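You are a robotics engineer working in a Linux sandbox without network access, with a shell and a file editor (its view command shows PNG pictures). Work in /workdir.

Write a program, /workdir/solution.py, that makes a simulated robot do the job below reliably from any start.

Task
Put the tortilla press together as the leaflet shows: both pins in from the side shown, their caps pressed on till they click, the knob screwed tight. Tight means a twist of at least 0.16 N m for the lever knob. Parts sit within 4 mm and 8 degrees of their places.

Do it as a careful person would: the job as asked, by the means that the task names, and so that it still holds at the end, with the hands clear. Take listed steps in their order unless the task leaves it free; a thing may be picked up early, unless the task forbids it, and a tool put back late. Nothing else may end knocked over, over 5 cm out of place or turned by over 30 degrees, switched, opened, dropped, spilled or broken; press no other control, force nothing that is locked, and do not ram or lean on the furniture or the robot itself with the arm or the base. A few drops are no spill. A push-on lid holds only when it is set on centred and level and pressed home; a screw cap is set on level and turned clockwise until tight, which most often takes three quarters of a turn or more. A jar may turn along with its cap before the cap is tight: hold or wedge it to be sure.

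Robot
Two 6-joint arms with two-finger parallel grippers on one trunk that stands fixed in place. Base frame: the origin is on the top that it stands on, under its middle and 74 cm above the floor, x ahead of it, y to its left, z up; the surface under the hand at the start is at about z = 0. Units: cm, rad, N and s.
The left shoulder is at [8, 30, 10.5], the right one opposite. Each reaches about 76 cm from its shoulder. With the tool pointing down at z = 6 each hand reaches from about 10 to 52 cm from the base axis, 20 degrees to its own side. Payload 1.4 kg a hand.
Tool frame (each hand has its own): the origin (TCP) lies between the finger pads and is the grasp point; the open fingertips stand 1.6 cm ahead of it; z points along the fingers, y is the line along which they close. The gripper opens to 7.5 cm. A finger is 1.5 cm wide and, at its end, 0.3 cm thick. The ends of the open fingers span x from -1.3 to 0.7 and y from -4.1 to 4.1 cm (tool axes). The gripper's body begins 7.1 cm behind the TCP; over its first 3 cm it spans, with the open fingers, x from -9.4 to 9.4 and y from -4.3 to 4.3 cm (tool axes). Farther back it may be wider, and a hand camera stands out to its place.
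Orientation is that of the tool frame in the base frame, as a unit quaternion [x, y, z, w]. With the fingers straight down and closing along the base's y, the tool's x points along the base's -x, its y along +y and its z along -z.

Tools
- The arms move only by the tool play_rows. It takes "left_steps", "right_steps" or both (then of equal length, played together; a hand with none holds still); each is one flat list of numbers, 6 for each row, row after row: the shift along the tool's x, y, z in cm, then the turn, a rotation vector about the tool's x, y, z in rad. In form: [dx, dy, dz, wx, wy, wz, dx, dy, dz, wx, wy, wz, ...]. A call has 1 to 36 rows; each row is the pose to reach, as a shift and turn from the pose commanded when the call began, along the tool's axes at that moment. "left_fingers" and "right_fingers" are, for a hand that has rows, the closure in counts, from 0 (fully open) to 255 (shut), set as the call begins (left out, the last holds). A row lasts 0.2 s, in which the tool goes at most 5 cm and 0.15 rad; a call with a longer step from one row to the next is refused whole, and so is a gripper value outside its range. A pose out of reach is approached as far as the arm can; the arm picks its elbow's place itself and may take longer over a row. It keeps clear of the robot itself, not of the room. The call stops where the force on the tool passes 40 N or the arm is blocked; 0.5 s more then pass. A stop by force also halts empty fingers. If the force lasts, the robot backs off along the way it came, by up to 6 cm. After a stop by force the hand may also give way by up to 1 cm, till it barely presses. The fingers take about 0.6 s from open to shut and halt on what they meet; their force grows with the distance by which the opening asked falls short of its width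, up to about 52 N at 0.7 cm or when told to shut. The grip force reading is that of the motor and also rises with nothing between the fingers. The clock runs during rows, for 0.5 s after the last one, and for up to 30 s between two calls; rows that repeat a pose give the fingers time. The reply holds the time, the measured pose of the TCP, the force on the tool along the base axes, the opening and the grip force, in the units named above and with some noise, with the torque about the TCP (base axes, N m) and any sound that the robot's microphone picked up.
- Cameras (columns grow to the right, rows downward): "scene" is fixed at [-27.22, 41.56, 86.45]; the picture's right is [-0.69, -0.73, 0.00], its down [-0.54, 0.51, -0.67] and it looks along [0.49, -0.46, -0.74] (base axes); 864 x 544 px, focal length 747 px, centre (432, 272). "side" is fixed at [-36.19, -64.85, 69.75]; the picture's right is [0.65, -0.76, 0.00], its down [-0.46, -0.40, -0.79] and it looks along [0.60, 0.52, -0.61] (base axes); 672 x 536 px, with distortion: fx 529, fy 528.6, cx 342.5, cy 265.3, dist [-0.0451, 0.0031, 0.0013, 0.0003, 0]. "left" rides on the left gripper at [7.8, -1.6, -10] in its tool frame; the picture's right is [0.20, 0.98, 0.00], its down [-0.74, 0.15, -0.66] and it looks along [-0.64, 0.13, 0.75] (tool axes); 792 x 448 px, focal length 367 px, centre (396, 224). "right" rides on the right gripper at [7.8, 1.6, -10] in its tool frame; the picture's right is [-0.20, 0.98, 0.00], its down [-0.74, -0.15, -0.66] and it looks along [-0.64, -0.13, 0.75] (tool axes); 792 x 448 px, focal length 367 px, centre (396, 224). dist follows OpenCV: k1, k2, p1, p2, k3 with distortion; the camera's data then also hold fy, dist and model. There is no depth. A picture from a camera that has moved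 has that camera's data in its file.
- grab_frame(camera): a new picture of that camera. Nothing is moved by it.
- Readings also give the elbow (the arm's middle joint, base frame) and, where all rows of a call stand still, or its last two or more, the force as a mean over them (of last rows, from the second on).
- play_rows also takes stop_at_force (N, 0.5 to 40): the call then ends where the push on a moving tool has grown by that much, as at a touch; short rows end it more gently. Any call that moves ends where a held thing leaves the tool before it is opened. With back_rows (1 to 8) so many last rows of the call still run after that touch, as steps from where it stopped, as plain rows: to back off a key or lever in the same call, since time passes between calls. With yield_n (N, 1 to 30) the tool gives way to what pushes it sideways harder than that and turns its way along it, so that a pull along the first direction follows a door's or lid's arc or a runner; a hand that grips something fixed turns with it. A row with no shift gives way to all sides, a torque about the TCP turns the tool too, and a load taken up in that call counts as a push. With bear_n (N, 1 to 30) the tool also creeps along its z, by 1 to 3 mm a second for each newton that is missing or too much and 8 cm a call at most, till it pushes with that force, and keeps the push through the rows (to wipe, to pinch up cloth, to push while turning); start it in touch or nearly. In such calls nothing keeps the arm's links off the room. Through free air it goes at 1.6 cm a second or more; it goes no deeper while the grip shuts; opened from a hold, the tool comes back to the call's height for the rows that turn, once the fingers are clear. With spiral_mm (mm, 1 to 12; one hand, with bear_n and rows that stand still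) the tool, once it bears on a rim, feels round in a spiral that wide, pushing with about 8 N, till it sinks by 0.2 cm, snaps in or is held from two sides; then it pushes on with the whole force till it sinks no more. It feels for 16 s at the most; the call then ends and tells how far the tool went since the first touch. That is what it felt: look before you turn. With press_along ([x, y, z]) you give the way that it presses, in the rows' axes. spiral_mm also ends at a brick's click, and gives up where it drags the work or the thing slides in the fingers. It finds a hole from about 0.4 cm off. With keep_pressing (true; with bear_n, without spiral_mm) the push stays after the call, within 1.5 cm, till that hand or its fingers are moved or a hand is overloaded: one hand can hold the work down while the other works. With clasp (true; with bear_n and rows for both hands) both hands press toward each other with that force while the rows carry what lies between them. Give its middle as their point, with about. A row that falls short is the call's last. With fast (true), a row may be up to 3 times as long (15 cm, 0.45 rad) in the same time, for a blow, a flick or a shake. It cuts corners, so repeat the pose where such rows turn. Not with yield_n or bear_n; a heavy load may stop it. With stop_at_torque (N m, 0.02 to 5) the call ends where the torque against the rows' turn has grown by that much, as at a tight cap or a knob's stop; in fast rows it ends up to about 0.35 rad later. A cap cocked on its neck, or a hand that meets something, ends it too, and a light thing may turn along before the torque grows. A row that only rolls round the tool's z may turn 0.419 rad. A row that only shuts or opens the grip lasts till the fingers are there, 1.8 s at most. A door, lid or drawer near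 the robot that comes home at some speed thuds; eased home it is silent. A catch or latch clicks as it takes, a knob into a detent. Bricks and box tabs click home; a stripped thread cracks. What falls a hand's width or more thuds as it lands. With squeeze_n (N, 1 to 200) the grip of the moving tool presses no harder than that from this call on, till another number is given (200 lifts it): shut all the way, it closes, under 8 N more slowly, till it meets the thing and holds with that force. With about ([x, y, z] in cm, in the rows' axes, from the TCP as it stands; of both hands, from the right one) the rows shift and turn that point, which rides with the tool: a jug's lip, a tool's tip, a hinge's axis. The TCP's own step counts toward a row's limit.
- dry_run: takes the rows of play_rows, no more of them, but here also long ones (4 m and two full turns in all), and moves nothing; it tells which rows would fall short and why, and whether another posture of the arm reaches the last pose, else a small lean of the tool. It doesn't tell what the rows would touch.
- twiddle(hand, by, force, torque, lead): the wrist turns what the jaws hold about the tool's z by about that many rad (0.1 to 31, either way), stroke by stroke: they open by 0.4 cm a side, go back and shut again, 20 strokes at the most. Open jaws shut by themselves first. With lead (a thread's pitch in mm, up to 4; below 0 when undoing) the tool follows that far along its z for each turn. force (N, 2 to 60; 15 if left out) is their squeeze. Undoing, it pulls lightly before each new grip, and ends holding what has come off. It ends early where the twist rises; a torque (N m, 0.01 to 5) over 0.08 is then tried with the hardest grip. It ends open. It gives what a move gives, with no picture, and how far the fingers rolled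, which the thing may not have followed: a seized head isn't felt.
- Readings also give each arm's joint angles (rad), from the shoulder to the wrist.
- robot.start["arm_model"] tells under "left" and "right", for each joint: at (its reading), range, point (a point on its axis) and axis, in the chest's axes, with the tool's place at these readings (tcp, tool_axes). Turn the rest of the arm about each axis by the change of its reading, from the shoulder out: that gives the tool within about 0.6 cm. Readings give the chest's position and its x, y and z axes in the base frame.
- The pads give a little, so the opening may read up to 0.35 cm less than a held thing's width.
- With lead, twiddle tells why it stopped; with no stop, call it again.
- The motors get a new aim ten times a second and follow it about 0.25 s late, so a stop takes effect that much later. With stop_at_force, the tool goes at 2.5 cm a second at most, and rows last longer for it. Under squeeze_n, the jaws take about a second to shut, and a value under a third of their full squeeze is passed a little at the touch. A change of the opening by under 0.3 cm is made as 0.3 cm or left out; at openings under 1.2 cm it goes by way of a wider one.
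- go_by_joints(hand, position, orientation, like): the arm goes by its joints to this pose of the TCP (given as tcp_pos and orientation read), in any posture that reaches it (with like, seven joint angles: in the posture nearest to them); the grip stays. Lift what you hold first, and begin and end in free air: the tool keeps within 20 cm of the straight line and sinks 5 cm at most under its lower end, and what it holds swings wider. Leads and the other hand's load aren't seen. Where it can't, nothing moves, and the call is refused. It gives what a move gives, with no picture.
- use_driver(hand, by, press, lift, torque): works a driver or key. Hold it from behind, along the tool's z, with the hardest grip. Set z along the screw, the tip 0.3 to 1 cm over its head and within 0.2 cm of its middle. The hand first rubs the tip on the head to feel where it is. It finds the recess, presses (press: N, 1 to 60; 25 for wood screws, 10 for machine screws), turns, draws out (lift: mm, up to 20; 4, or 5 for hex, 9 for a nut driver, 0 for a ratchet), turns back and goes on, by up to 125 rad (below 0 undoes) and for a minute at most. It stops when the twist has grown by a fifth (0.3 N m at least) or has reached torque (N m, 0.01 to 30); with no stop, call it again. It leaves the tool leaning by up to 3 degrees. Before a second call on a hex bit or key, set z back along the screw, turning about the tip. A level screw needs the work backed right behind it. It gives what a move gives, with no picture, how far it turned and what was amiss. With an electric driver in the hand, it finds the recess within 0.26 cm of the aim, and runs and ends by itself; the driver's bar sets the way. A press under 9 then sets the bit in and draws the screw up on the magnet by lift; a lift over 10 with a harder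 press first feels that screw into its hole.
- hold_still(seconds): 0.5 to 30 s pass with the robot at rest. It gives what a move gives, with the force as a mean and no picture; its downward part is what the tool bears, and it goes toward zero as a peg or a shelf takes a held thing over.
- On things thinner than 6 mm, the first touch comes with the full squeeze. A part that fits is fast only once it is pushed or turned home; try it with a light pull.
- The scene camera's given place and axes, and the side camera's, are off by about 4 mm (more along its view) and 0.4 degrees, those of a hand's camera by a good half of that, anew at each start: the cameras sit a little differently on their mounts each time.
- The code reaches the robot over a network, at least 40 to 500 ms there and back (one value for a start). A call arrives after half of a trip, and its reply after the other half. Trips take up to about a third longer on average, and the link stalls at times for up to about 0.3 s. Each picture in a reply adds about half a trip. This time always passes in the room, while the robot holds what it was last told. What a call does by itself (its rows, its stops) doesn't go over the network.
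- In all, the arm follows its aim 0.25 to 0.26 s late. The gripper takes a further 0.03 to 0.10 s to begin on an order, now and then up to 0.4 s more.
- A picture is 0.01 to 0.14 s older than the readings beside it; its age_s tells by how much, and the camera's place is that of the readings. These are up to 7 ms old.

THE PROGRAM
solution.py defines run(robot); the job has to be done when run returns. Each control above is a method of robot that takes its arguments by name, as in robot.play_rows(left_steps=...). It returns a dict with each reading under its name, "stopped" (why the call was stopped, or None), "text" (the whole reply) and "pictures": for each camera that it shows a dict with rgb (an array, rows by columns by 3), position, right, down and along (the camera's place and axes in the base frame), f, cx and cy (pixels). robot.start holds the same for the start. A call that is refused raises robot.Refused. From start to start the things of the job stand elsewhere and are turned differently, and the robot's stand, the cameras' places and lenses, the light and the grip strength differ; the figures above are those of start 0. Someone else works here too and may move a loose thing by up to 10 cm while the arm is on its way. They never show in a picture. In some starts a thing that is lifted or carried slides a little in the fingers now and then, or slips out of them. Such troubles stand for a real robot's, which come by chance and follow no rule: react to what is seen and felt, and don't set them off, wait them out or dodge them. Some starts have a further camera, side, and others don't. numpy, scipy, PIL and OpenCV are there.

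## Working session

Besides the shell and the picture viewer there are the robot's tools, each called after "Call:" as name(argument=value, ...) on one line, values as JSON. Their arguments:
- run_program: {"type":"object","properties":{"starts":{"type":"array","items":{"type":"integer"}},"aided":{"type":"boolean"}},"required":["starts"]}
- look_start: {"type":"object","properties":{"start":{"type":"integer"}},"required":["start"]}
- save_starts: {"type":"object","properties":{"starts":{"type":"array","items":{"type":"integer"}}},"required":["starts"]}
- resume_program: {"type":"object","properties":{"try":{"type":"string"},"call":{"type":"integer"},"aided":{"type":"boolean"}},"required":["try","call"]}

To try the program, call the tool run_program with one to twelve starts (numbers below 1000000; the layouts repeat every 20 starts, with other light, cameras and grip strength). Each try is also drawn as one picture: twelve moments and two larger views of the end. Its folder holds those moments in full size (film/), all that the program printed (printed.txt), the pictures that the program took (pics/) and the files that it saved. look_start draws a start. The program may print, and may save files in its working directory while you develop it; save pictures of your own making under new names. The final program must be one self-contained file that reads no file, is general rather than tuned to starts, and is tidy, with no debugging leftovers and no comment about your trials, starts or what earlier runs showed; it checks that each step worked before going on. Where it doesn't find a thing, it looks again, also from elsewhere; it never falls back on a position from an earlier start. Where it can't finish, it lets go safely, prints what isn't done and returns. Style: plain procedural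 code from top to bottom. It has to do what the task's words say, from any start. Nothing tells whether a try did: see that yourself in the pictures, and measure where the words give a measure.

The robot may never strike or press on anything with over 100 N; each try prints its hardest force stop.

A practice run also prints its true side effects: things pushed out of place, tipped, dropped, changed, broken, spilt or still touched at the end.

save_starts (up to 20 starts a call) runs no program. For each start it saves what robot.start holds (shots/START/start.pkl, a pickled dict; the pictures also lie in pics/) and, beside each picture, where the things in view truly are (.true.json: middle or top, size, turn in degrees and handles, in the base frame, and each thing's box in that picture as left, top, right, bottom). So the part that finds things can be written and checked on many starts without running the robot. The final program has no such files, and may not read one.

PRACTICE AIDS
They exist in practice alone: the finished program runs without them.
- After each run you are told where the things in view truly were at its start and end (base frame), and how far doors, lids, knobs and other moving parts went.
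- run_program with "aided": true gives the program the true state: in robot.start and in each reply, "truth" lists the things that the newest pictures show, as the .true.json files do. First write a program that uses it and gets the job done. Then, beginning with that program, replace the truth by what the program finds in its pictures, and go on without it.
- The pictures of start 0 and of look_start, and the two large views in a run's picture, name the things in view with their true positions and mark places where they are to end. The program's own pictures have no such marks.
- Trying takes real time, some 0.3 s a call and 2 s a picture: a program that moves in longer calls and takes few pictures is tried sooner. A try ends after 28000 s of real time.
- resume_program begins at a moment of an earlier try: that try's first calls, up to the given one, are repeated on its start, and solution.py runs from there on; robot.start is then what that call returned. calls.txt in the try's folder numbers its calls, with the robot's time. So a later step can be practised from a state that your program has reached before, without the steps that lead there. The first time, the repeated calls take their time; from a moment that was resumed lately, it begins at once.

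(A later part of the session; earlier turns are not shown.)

```bash
cd /workdir; ls; ls runs | tail -20; wc -l src/*; head -c 600 solution.py
```

```text
build.py
dev
pics
runs
shots
solution.py
src
start0
tmp
004_start19
004_start7
005_start14
005_start19
006_start0
006_start1
006_start19
006_start8
007_start0
007_start1
007_start19
007_start22
007_start29
007_start32
007_start33
007_start8
008_start1
009_start1
010_start1
011_start1
  270 src/a_geometry.py
  211 src/b_state.py
  403 src/c_vision.py
  359 src/d_motion.py
  250 src/e_handling.py
  476 src/f_steps.py
   69 src/z_run.py
 2038 total
import sys; sys.path.insert(0, '/workdir/dev')
import wrapper
def run(robot): wrapper.run(robot, )
```

```bash
cd /workdir; cat src/a_geometry.py src/b_state.py
```

```text
"""Put the tortilla press together in the leaflet's order: plate, pin, cap, lever, pin, cap, knob.

Every part has a solid model whose edges are fitted to the hand cameras' pictures. One Kalman filter
turns these fits into the parts' places and the errors of the arms' readings. While one hand fits a
part, the other one watches. Lengths are in cm, angles in degrees unless they are joint angles.
"""
import itertools

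import cv2
import numpy as np
from numpy.linalg import inv, norm
from scipy.spatial import ConvexHull
from scipy.spatial.transform import Rotation

HANDS = ('left', 'right')
OTHER = {'left': 'right', 'right': 'left'}
SIDE = {'left': 1, 'right': -1}
S = {}  # what is known: the robot, its last reply, the arms, the trays, the things and the filter


# ---------------------------------------------------------------- poses

def unit(v):
    v = np.asarray(v, float)
    return v / np.maximum(norm(v, axis=-1, keepdims=True), 1e-12)


def rotm(w):
    return cv2.Rodrigues(np.array(w, float))[0]


def rotv(R):
    return Rotation.from_matrix(R).as_rotvec()


def frame(p=(0, 0, 0), R=np.eye(3)):
    T = np.eye(4)
    T[:3, :3], T[:3, 3] = R, p
    return T


def shift(x=0., y=0., z=0.):
    return frame((x, y, z))


def turn(x=0., y=0., z=0.):
    return frame(R=rotm(np.radians([x, y, z])))


def apply(T, p):
    return np.asarray(p, float) @ np.swapaxes(T[..., :3, :3], -1, -2) + (T[:3, 3] if T.ndim == 2 else T[:, None, :3, 3])


def diff(A, B):
    """Shift and rotation vector that lead from pose A to pose B, in the outer axes."""
    return np.concatenate([B[:3, 3] - A[:3, 3], rotv(B[:3, :3] @ A[:3, :3].T)])


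def moved(T, d):
    return frame(T[:3, 3] + d[:3], rotm(d[3:]) @ T[:3, :3])


def wrap(angle):
    return (angle + 180) % 360 - 180


def heading(T):
    return np.degrees(np.arctan2(T[1, 0], T[0, 0]))


def level(T):
    return frame(T[:3, 3]) @ turn(z=heading(T))


def angle_between(a, b):
    return np.degrees(np.arccos(np.clip(unit(a) @ unit(b), -1, 1)))


def spread(axes, shifts, turns):
    """Covariance of a pose that is uncertain along and about the given axes."""
    A = np.zeros((6, 6))
    A[:3, :3], A[3:, 3:] = axes * shifts, axes * np.radians(turns)
    return A @ A.T


# ---------------------------------------------------------------- solid models
# An edge row holds a point, the edge's direction, the two faces' normals and a weight.

EDGE_STEP = 0.2


def hull(corners, weight=1.):
    corners = np.array(corners, float)
    shell = ConvexHull(corners)
    sharp, rows = {}, []
    for face, (triangle, neighbours) in enumerate(zip(shell.simplices, shell.neighbors)):
        for k in range(3):
            n1, n2 = shell.equations[face, :3], shell.equations[neighbours[k], :3]
            if n1 @ n2 < 0.95:
                sharp[tuple(sorted(np.delete(triangle, k)))] = n1, n2
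    for (i, j), (n1, n2) in sorted(sharp.items()):
        d = corners[j] - corners[i]
        n = int(norm(d) / EDGE_STEP + 0.5)
        rows += [[*(corners[i] + d * (k + 0.5) / n), *d / norm(d), *n1, *n2, weight] for k in range(n)]
    return dict(planes=np.unique(shell.equations.round(6), axis=0), edges=np.array(rows), sides=[])


def box(xs, ys, zs, weight=1.):
    return hull(list(itertools.product(xs, ys, zs)), weight)


def spokes(axis, n):
    u = unit(np.cross(axis, [0.3, 0.5, 0.81]))
    t = np.linspace(0, 2 * np.pi, n, endpoint=False)[:, None]
    return u * np.cos(t) + np.cross(axis, u) * np.sin(t)


def circle(centre, axis, r, weight):
    d = spokes(axis, max(20, int(2 * np.pi * r / EDGE_STEP)))
    return np.c_[centre + r * d, np.cross(axis, d), d, np.tile(axis, (len(d), 1)), np.full(len(d), weight)]


def rod(p, q, r, r_end=None, rims=(1, 1), weight=1.):
    """A cylinder or cone from p to q; rims are the weights of its two end circles."""
    p, q, r_end = np.array(p, float), np.array(q, float), r_end or r
    axis, n = unit(q - p), 48 if r > 3 else 16
    d = spokes(axis, n)
    normals = unit(d + axis * (r - r_end) / norm(q - p))
    planes = np.r_[np.c_[normals, -((p + r * np.cos(np.pi / n) * d) * normals).sum(1)],
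                   [np.r_[-axis, axis @ p], np.r_[axis, -axis @ q]]]
    edges = np.r_[circle(p, -axis, r, rims[0]), circle(q, axis, r_end, rims[1])]
    return dict(planes=planes, edges=edges[edges[:, 12] > 0], sides=[(p, q, r, r_end, weight)])


def bore(centre, axis, r=0.33, weight=2.):
    return dict(planes=None, edges=circle(np.array(centre, float), np.array(axis, float), r, weight), sides=[])


def model(*solids):
    """Join convex solids, leaving out the edges that are buried or lie flush in a face."""
    full = [s for s in solids if s['planes'] is not None]
    planes = np.concatenate([s['planes'] for s in full])
    first = np.cumsum([0] + [len(s['planes']) for s in full[:-1]])
    edges = [s['edges'] for s in solids if s['planes'] is None]
    for k, solid in enumerate(full):
        e = solid['edges']
        filled = np.zeros(len(e), int)
        for a, b in ((1, -1), (-1, 1), (1, 1)):
            probes = e[:, :3] + 0.05 * (a * e[:, 6:9] + b * e[:, 9:12])
            depth = np.maximum.reduceat(probes @ planes[:, :3].T + planes[:, 3], first, 1)
            filled += (np.delete(depth, k, 1) < 0).any(1)
        edges.append(e[filled % 2 == 0])
    return dict(planes=planes.astype(np.float32), first=first, sides=[x for s in solids for x in s['sides']],
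                edges=np.concatenate(edges)[:, [0, 1, 2, 3, 4, 5, 12]])


# Each part's x runs along it and its z is up. On the base, x leads from the low hinge to the tall one;
# the leaflet has the pins go in along +y.
LOW, TALL = (-10.21, 3.36), (10.455, 6.55)  # x and z of the hinge bores
LUG_IN, LUG_OUT = 1.65, 2.65                # the lugs' faces, from the middle
HEAD, PIN_TIP, CAP_HALF = 0.71, 7.39, 0.93  # from the middle of a pin's head and of a cap
STUD, BOSS_TOP, STUD_TOP = -22.15, 0.84, 1.98
TRAY_HALF, TRAY_FLOOR = np.array([17.5, 14.]), 0.4


def base_model():
    solids = [rod((0, 0, 1.52), (0, 0, 2.29), 8.25, rims=(0.4, 0.6)),
              box((-11.8, -6), (-LUG_OUT, LUG_OUT), (1.27, 2.09)), box((6, 12), (-LUG_OUT, LUG_OUT), (1.27, 2.09)),
              box((9.345, 11.565), (-LUG_IN, LUG_IN), (2.09, 5.6)),
              box((-11.69, -11.24), (-LUG_IN, LUG_IN), (2.09, 3.51)),
              box((11.41, 11.87), (-LUG_IN, LUG_IN), (2.09, 6.7))]
    for (x, z), s in itertools.product((LOW, TALL), (1, -1)):
        solids += [rod((x, s * LUG_IN, z), (x, s * LUG_OUT, z), 1.25, rims=(1.5, 1.5)),
                   box((x - 1.11, x + 1.11), (s * LUG_IN, s * LUG_OUT), (2.09, z)),
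                   bore((x, s * LUG_OUT, z), (0, 1, 0)), bore((x, s * LUG_IN, z), (0, 1, 0))]
    return model(*solids)


def plate_model():
    rib = [(x, y, z) for y in (-0.58, 0.58) for x, z in ((-7.1, 0.58), (7.1, 0.58), (-6.2, 3.3), (6.2, 3.3))]
    return model(rod((0, 0, 0), (0, 0, 0.58), 8.25, rims=(0.2, 0.8)), hull(rib, 0.7),
                 box((-10.2, -7), (-1.57, 1.57), (0.55, 1.22)),
                 rod((-10.2, -1.57, 1.05), (-10.2, 1.57, 1.05), 1., rims=(2, 2), weight=2),
                 *[bore((-10.2, y, 1.05), (0, 1, 0)) for y in (-1.57, 1.57)])


def lever_model():
    return model(box((STUD, 0), (-0.7, 0.7), (-0.79, 0.79), 0.6),
                 rod((0, -1.56, 0), (0, 1.56, 0), 0.95, rims=(2, 2), weight=2),
                 rod((STUD, 0, -0.92), (STUD, 0, BOSS_TOP), 1.39, rims=(1.5, 1.5), weight=2),
                 rod((STUD, 0, BOSS_TOP), (STUD, 0, STUD_TOP), 0.36, rims=(0.5, 0.5)),
                 *[bore((0, y, 0), (0, 1, 0)) for y in (-1.56, 1.56)])


def pin_model():
    return model(rod((-HEAD, 0, 0), (HEAD, 0, 0), 0.85), rod((HEAD, 0, 0), (PIN_TIP - 0.1, 0, 0), 0.29, rims=(0.3, 0.5)))


def cap_model():
    return model(rod((-CAP_HALF, 0, 0), (CAP_HALF, 0, 0), 0.85), bore((CAP_HALF, 0, 0), (1, 0, 0), 0.29, 0.5))


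def knob_model():
    return model(rod((0, 0, 0), (0, 0, 1.25), 1.3, rims=(1, 0)), rod((0, 0, 1.25), (0, 0, 1.73), 1.3, 1.8, rims=(0, 0)),
                 rod((0, 0, 1.73), (0, 0, 3.15), 1.8, rims=(0, 0)), bore((0, 0, 1.73), (0, 0, 1), 1.8, 0.5),
                 rod((0, 0, 3.15), (0, 0, 3.35), 1.8, 1.72, rims=(0, 0)), bore((0, 0, 3.35), (0, 0, 1), 1.72, 0.5),
                 rod((0, 0, 3.35), (0, 0, 3.8), 1.72, 0.6, rims=(0, 0)))


def finger_pieces(gap):
    """Corners of the convex pieces of both fingers, in the tool's axes."""
    layers = [(1.6, -0.5, 0.6, 0, 0.3), (-1.22, -2.6, 0.78, 0, 0.64), (-5.5, -6.2, 0.82, 0.25, 2.36)]
    return [[(x, s * (gap / 2 + 0.04 + y), z) for z, x0, x1, y0, y1 in layers[k:k + 2] for x in (x0, x1) for y in (y0, y1)]
            for s in (1, -1) for k in (0, 1)]


MODELS = dict(base=base_model(), plate=plate_model(), lever=lever_model(), pin=pin_model(), cap=cap_model(),
              knob=knob_model())
TELLING_END = dict(pin=model(rod((-HEAD, 0, 0), (HEAD, 0, 0), 0.85)),
                   plate=model(rod((-10.2, -1.57, 1.05), (-10.2, 1.57, 1.05), 1.), box((-10.2, -7), (-1.57, 1.57), (0.55, 1.22), 0.3)))
OPEN_FINGERS = model(*[hull(piece) for piece in finger_pieces(7.5)])
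THINGS = ('base', 'plate', 'lever', 'pin 1', 'pin 2', 'cap 1', 'cap 2', 'knob')
REST_HEIGHT = dict(base=0, plate=0, lever=0.95, pin=0.87, cap=0.85, knob=0)  # of the origin over what it lies on
WIDTH = dict(base=5.3, plate=1.16, lever=1.4, pin=1.7, cap=1.7, knob=3.6)  # where it is gripped
MIDDLE = dict(base=(0, 0, 2.3), plate=(0, 0, 0.6), lever=(-11, 0, 0), pin=(3, 0, 0), cap=(0, 0, 0), knob=(0, 0, 2))


def kind(name):
    return name.split()[0]


def hidden(shape, eye, points):
    """Which points the shape hides from an eye, or each from its own eye, all in the shape's axes."""
    N = shape['planes']
    start = eye.astype(np.float32) @ N[:, :3].T + N[:, 3] + np.float32(0.02)
    slope = (points - eye).astype(np.float32) @ N[:, :3].T
    entering = slope < -1e-7
    t = -start / np.where(np.abs(slope) <= 1e-7, np.float32(1e-7), slope)
    enter = np.maximum.reduceat(np.where(entering, t, 0), shape['first'], 1)
    leave = np.minimum.reduceat(np.where(entering, 1, t), shape['first'], 1)
    return (np.maximum(enter, 0) < np.minimum(leave, 1)).any(1)


def distance_to(shape, points):
    """A lower bound on the distance of points from the shape."""
    return np.maximum.reduceat(points @ shape['planes'][:, :3].T + shape['planes'][:, 3], shape['first'], 1).min(1)


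def outline(shape, eye):
    """The shape's edges and the contours of its round sides: rows of point, direction and weight."""
    rows = [shape['edges']]
    for p, q, r, r_end, weight in shape['sides']:
        length = norm(q - p)
        axis = (q - p) / length
        along = (eye - p) @ axis
        out = eye - p - along * axis
        c = (r + (r_end - r) * along / length) / norm(out)
        if abs(c) < 1:
            n = max(1, int(length / EDGE_STEP + 0.5))
            out = out / norm(out)
            across = np.sqrt(1 - c * c) * np.cross(axis, out)
            for d in (c * out + across, c * out - across):
                a, b = p + r * d, q + r_end * d
                side = np.empty((n, 7))
                side[:, :3] = a + (b - a) * (np.arange(n)[:, None] + 0.5) / n
                side[:, 3:6], side[:, 6] = (b - a) / norm(b - a), weight
                rows.append(side)
    return np.concatenate(rows)


# ---------------------------------------------------------------- the arms

JOINTS = [0, 1, 3, 4, 5, 6]  # the third of the seven listed joints is fixed


def tool_reading(reply, hand):
    return frame(reply[hand + '_tcp_pos'], Rotation.from_quat(reply[hand + '_orientation']).as_matrix())


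def camera_reading(pic):
    return frame(pic['position'], Rotation.from_matrix(np.c_[pic['right'], pic['down'], pic['along']]).as_matrix())


def chain(hand, q):
    """The tool's pose, and each joint's axis and a point on it, for one or many rows of joint angles."""
    arm = S[hand]
    angles = (np.asarray(q) - arm['at'])[..., None, None]
    turns = np.eye(4) + np.sin(angles) * arm['twist'] + (1 - np.cos(angles)) * (arm['twist'] @ arm['twist'])
    T = np.stack(list(itertools.accumulate(np.moveaxis(turns, -3, 0), np.matmul)), -3)
    axes, points = [(T[..., :3, :3] @ arm[key][..., None])[..., 0] for key in ('axis', 'point')]
    return T[..., 5, :, :] @ arm['tool'], axes, points + T[..., :3, 3]


def solve_arm(hand, T, q=None):
    """Joint angles for a tool pose, and their least distance from a limit (negative: out of reach)."""
    arm = S[hand]
    if q is None:
        wrist = apply(T, (-4.4, 0, -16.5)) - arm['point'][0]
        q = np.array([np.arctan2(wrist[1], wrist[0]) * arm['axis'][0][2], 0.2, 1.7, 1.1, 1.57, 0.])
        F, axes, _ = chain(hand, q)
        q[5] = diff(F, T)[3:] @ axes[5]
    q = np.array(q, float)
    for _ in range(20):
        F, axes, points = chain(hand, q)
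        error = diff(F, T)
        if np.abs(error).max() < 1e-4:
            q[5] = (q[5] + np.pi) % (2 * np.pi) - np.pi
            read = q - joint_errors(hand, q, S['x'])
            return q, min(*(read - arm['range'][:, 0]), *(arm['range'][:, 1] - read), q[2] - 0.7)
        J = np.hstack([np.cross(axes, F[:3, 3] - points), axes])
        step = np.linalg.solve(J @ J.T + 1e-6 * np.eye(6), J @ error)
        q += step / max(1, np.abs(step).max() / 0.4)
    return q, -1.


def gap(hand):
    return S['reply'][hand + '_finger_gap']


# ---------------------------------------------------------------- the filter
# Per arm: fixed joint offsets, sag of three joints, the camera's mount, and play that changes as the
# joints move. Per thing: a correction to its pose on its parent (the table, a hand or another thing).

ARM_SIGMA = np.r_[np.radians([1.2, 1.5, 1.5, 2.5, 2.5, 3]), [6e-4] * 3, [0.2] * 3, np.radians([0.2] * 3),
                  np.radians([0.15, 0.2, 0.2, 0.3, 0.3, 0.3])]
ARM_SLOT = {'left': 0, 'right': 21}
OFFSETS, SAG, MOUNT, PLAY = np.arange(6), np.arange(6, 9), np.arange(9, 15), np.arange(15, 21)
SLOT = {name: 42 + 6 * k + np.arange(6) for k, name in enumerate(THINGS)}


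def begin(robot):
    start = robot.start
    S.clear()
    S.update(robot=robot, reply=start, things={}, lost={}, trays={}, album=[], clicked=False, cameras=list(start['pictures']),
             rng=np.random.default_rng(0), x=np.zeros(42 + 6 * len(THINGS)),
             P=np.diag(np.r_[ARM_SIGMA, ARM_SIGMA, np.zeros(6 * len(THINGS))] ** 2))
    chest = frame(start['chest position'], Rotation.from_matrix(np.array(start['chest axes']).T).as_matrix())
    for hand in HANDS:
        arm, tool = start['arm_model'][hand], tool_reading(start, hand)
        pic = start['pictures'].get(hand) or robot.grab_frame(camera=hand)['pictures'][hand]
        S[hand] = dict(at=np.array(arm['at'])[JOINTS], range=np.array(arm['range'])[JOINTS],
                       point=apply(chest, arm['point'])[JOINTS], axis=unit(arm['axis'])[JOINTS] @ chest[:3, :3].T,
                       tool=chest @ frame(arm['tcp'], Rotation.from_matrix(np.array(arm['tool_axes']).T).as_matrix()),
                       camera=inv(tool) @ camera_reading(pic), command=tool, q=np.array(arm['at'])[JOINTS], ahead=[])
        S[hand]['twist'] = np.array([frame(np.cross(p, a), np.cross(np.eye(3), a)) - np.diag([0, 0, 0, 1])
                                     for a, p in zip(S[hand]['axis'], S[hand]['point'])])


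def joint_errors(hand, q, x):
    """True minus read joint angles."""
    k = ARM_SLOT[hand]
    T, axes, points = chain(hand, q)
    reach = T[:3, 3] - points[1:4]
    errors = x[k + OFFSETS] + x[k + PLAY]
    errors[1:4] += x[k + SAG] * (axes[1:4, 1] * reach[:, 0] - axes[1:4, 0] * reach[:, 1] - [30, 25, 0])
    return errors


def true_joints(hand, x=None):
    return S[hand]['q'] + joint_errors(hand, S[hand]['q'], S['x'] if x is None else x)


def tool_pose(hand, x=None):
    """Where the tool truly is."""
    return chain(hand, true_joints(hand, x))[0]


def mount(hand, x=None):
    return moved(S[hand]['camera'], (S['x'] if x is None else x)[ARM_SLOT[hand] + MOUNT])


def as_read(hand, q):
    """The pose that is read when the joints truly are at q."""
    return chain(hand, q - joint_errors(hand, q - joint_errors(hand, q, S['x']), S['x']))[0]


def note_joints(hand, reading):
    """Take in a new reading; the play that was learnt fades as the arm moves."""
    arm = S[hand]
    q = solve_arm(hand, reading, np.array(S['reply'][hand + '_joint angles'])[JOINTS])[0]
    change = np.abs(q - arm['q'])
    keep, k = np.exp(-(change + 0.3 * change.max()) / 0.5), ARM_SLOT[hand] + PLAY
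    S['x'][k] *= keep
    S['P'][k, :] *= keep[:, None]
    S['P'][:, k] *= keep
    S['P'][k, k] += (1 - keep ** 2) * ARM_SIGMA[PLAY] ** 2
    arm['q'] = q


def parent(name):
    return S['things'][name][0] if name in S['things'] else None


def place(name, x=None):
    """The pose of a thing, a hand or the table."""
    x = S['x'] if x is None else x
    if name == 'table':
        return np.eye(4)
    if name in HANDS:
        return tool_pose(name, x)
    on, pose = S['things'][name]
    return place(on, x) @ moved(pose, x[SLOT[name]])


def relative(name, to):
    return inv(place(to)) @ place(name)


def believe(name, on, pose, shifts, turns):
    """Start afresh on a thing: its pose on its parent, uncertain along and about its own axes."""
    k = SLOT[name]
    S['things'][name] = on, pose
    S['x'][k], S['P'][k, :], S['P'][:, k] = 0, 0, 0
    doubt(name, shifts, turns)


def doubt(name, shifts, turns):
    """Make a thing's pose less certain; it may have turned about its middle or about the fingers that hold it."""
    T = relative(name, parent(name))
    pivot = (0, 0, 0.7) if parent(name) in HANDS else apply(T, MIDDLE[kind(name)])
    A = np.eye(6)
    A[:3, 3:] = np.cross(np.eye(3), T[:3, 3] - pivot).T
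    S['P'][np.ix_(SLOT[name], SLOT[name])] += A @ spread(T[:3, :3], shifts, turns) @ A.T


def predict(pose_of, slots):
    """A pose that depends on the filter's state, its derivative and its covariance."""
    T, J = pose_of(S['x']), np.zeros((6, len(S['x'])))
    for k in slots:
        x = S['x'].copy()
        x[k] += 1e-6
        J[:, k] = diff(T, pose_of(x)) / 1e-6
    return T, J, J @ S['P'] @ J.T + spread(np.eye(3), 0.012, 0.08)


def correct(pose_of, J, cov, fitted, fitted_cov):
    """Update the filter with a pose that was fitted under the prior cov."""
    K = S['P'] @ J.T @ inv(cov)
    before = pose_of(S['x'])
    step = K @ diff(before, fitted)
    S['x'] += step
    S['x'] += K @ diff(pose_of(S['x']), moved(before, J @ step))
    P = S['P'] - K @ (cov - fitted_cov) @ K.T
    S['P'] = (P + P.T) / 2


def slots_of(name):
    if name == 'table':
        return []
    if name in HANDS:
        return list(ARM_SLOT[name] + np.arange(21))
    return list(SLOT[name]) + slots_of(parent(name))


def held_by(hand):
    return next((name for name in S['things'] if parent(name) == hand), None)


def floor_at(p):
    inside = any((np.abs(apply(inv(T), [p[0], p[1], 0])[:2]) < TRAY_HALF + 0.7).all() for T in S['trays'].values())
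    return TRAY_FLOOR if inside else 0.


FINGER_BALLS, HAND_BALLS, SHOULDER_BALLS = np.arange(6), np.arange(17), np.r_[18:25, 33, 34]


def body_balls(hand, q, opening):
    """Balls (x, y, z, radius) that cover the fingers, the hand and the arm, for one or many rows of joint angles."""
    T, _, joints = chain(hand, q)
    finger = (0, 0.15, 1, 0.65), (-0.6, 0.3, -0.6, 1.3), (-1.4, 0.7, -3, 2), (-1, 1.2, -5.6, 2), (-4.4, 1.2, -5.8, 2), (-7.6, 1.2, -6.8, 2)
    tool = np.array([(x, s * (opening / 2 + y), z, r) for x, y, z, r in finger for s in (1, -1)]
                    + [(8.7, -1.8 * SIDE[hand], -11.2, 2), (4, -SIDE[hand], -12.5, 1.5),
                       (-4.4, 0, -9.5, 4.8), (-4.4, 0, -13.5, 4.2), (-4.4, 0, -17.5, 3.5)])
    e = np.eye(6)
    links = [e[k] + (e[k + 1] - e[k]) * t for k in (1, 2) for t in np.linspace(0.15, 1, 7)]
    centres = np.concatenate([apply(T, tool[:, :3]), np.array([e[4], *links, e[2], e[1], e[0]]) @ joints], -2)
    centres[..., 17, :] += 0.35 * (centres[..., 17, :] - centres[..., 16, :])
    radii = np.r_[tool[:, 3], 4.6, [4.3] * 14, 6, 5, 5]
    return np.concatenate([centres, np.broadcast_to(radii[:, None], centres[..., :1].shape)], -1)
```

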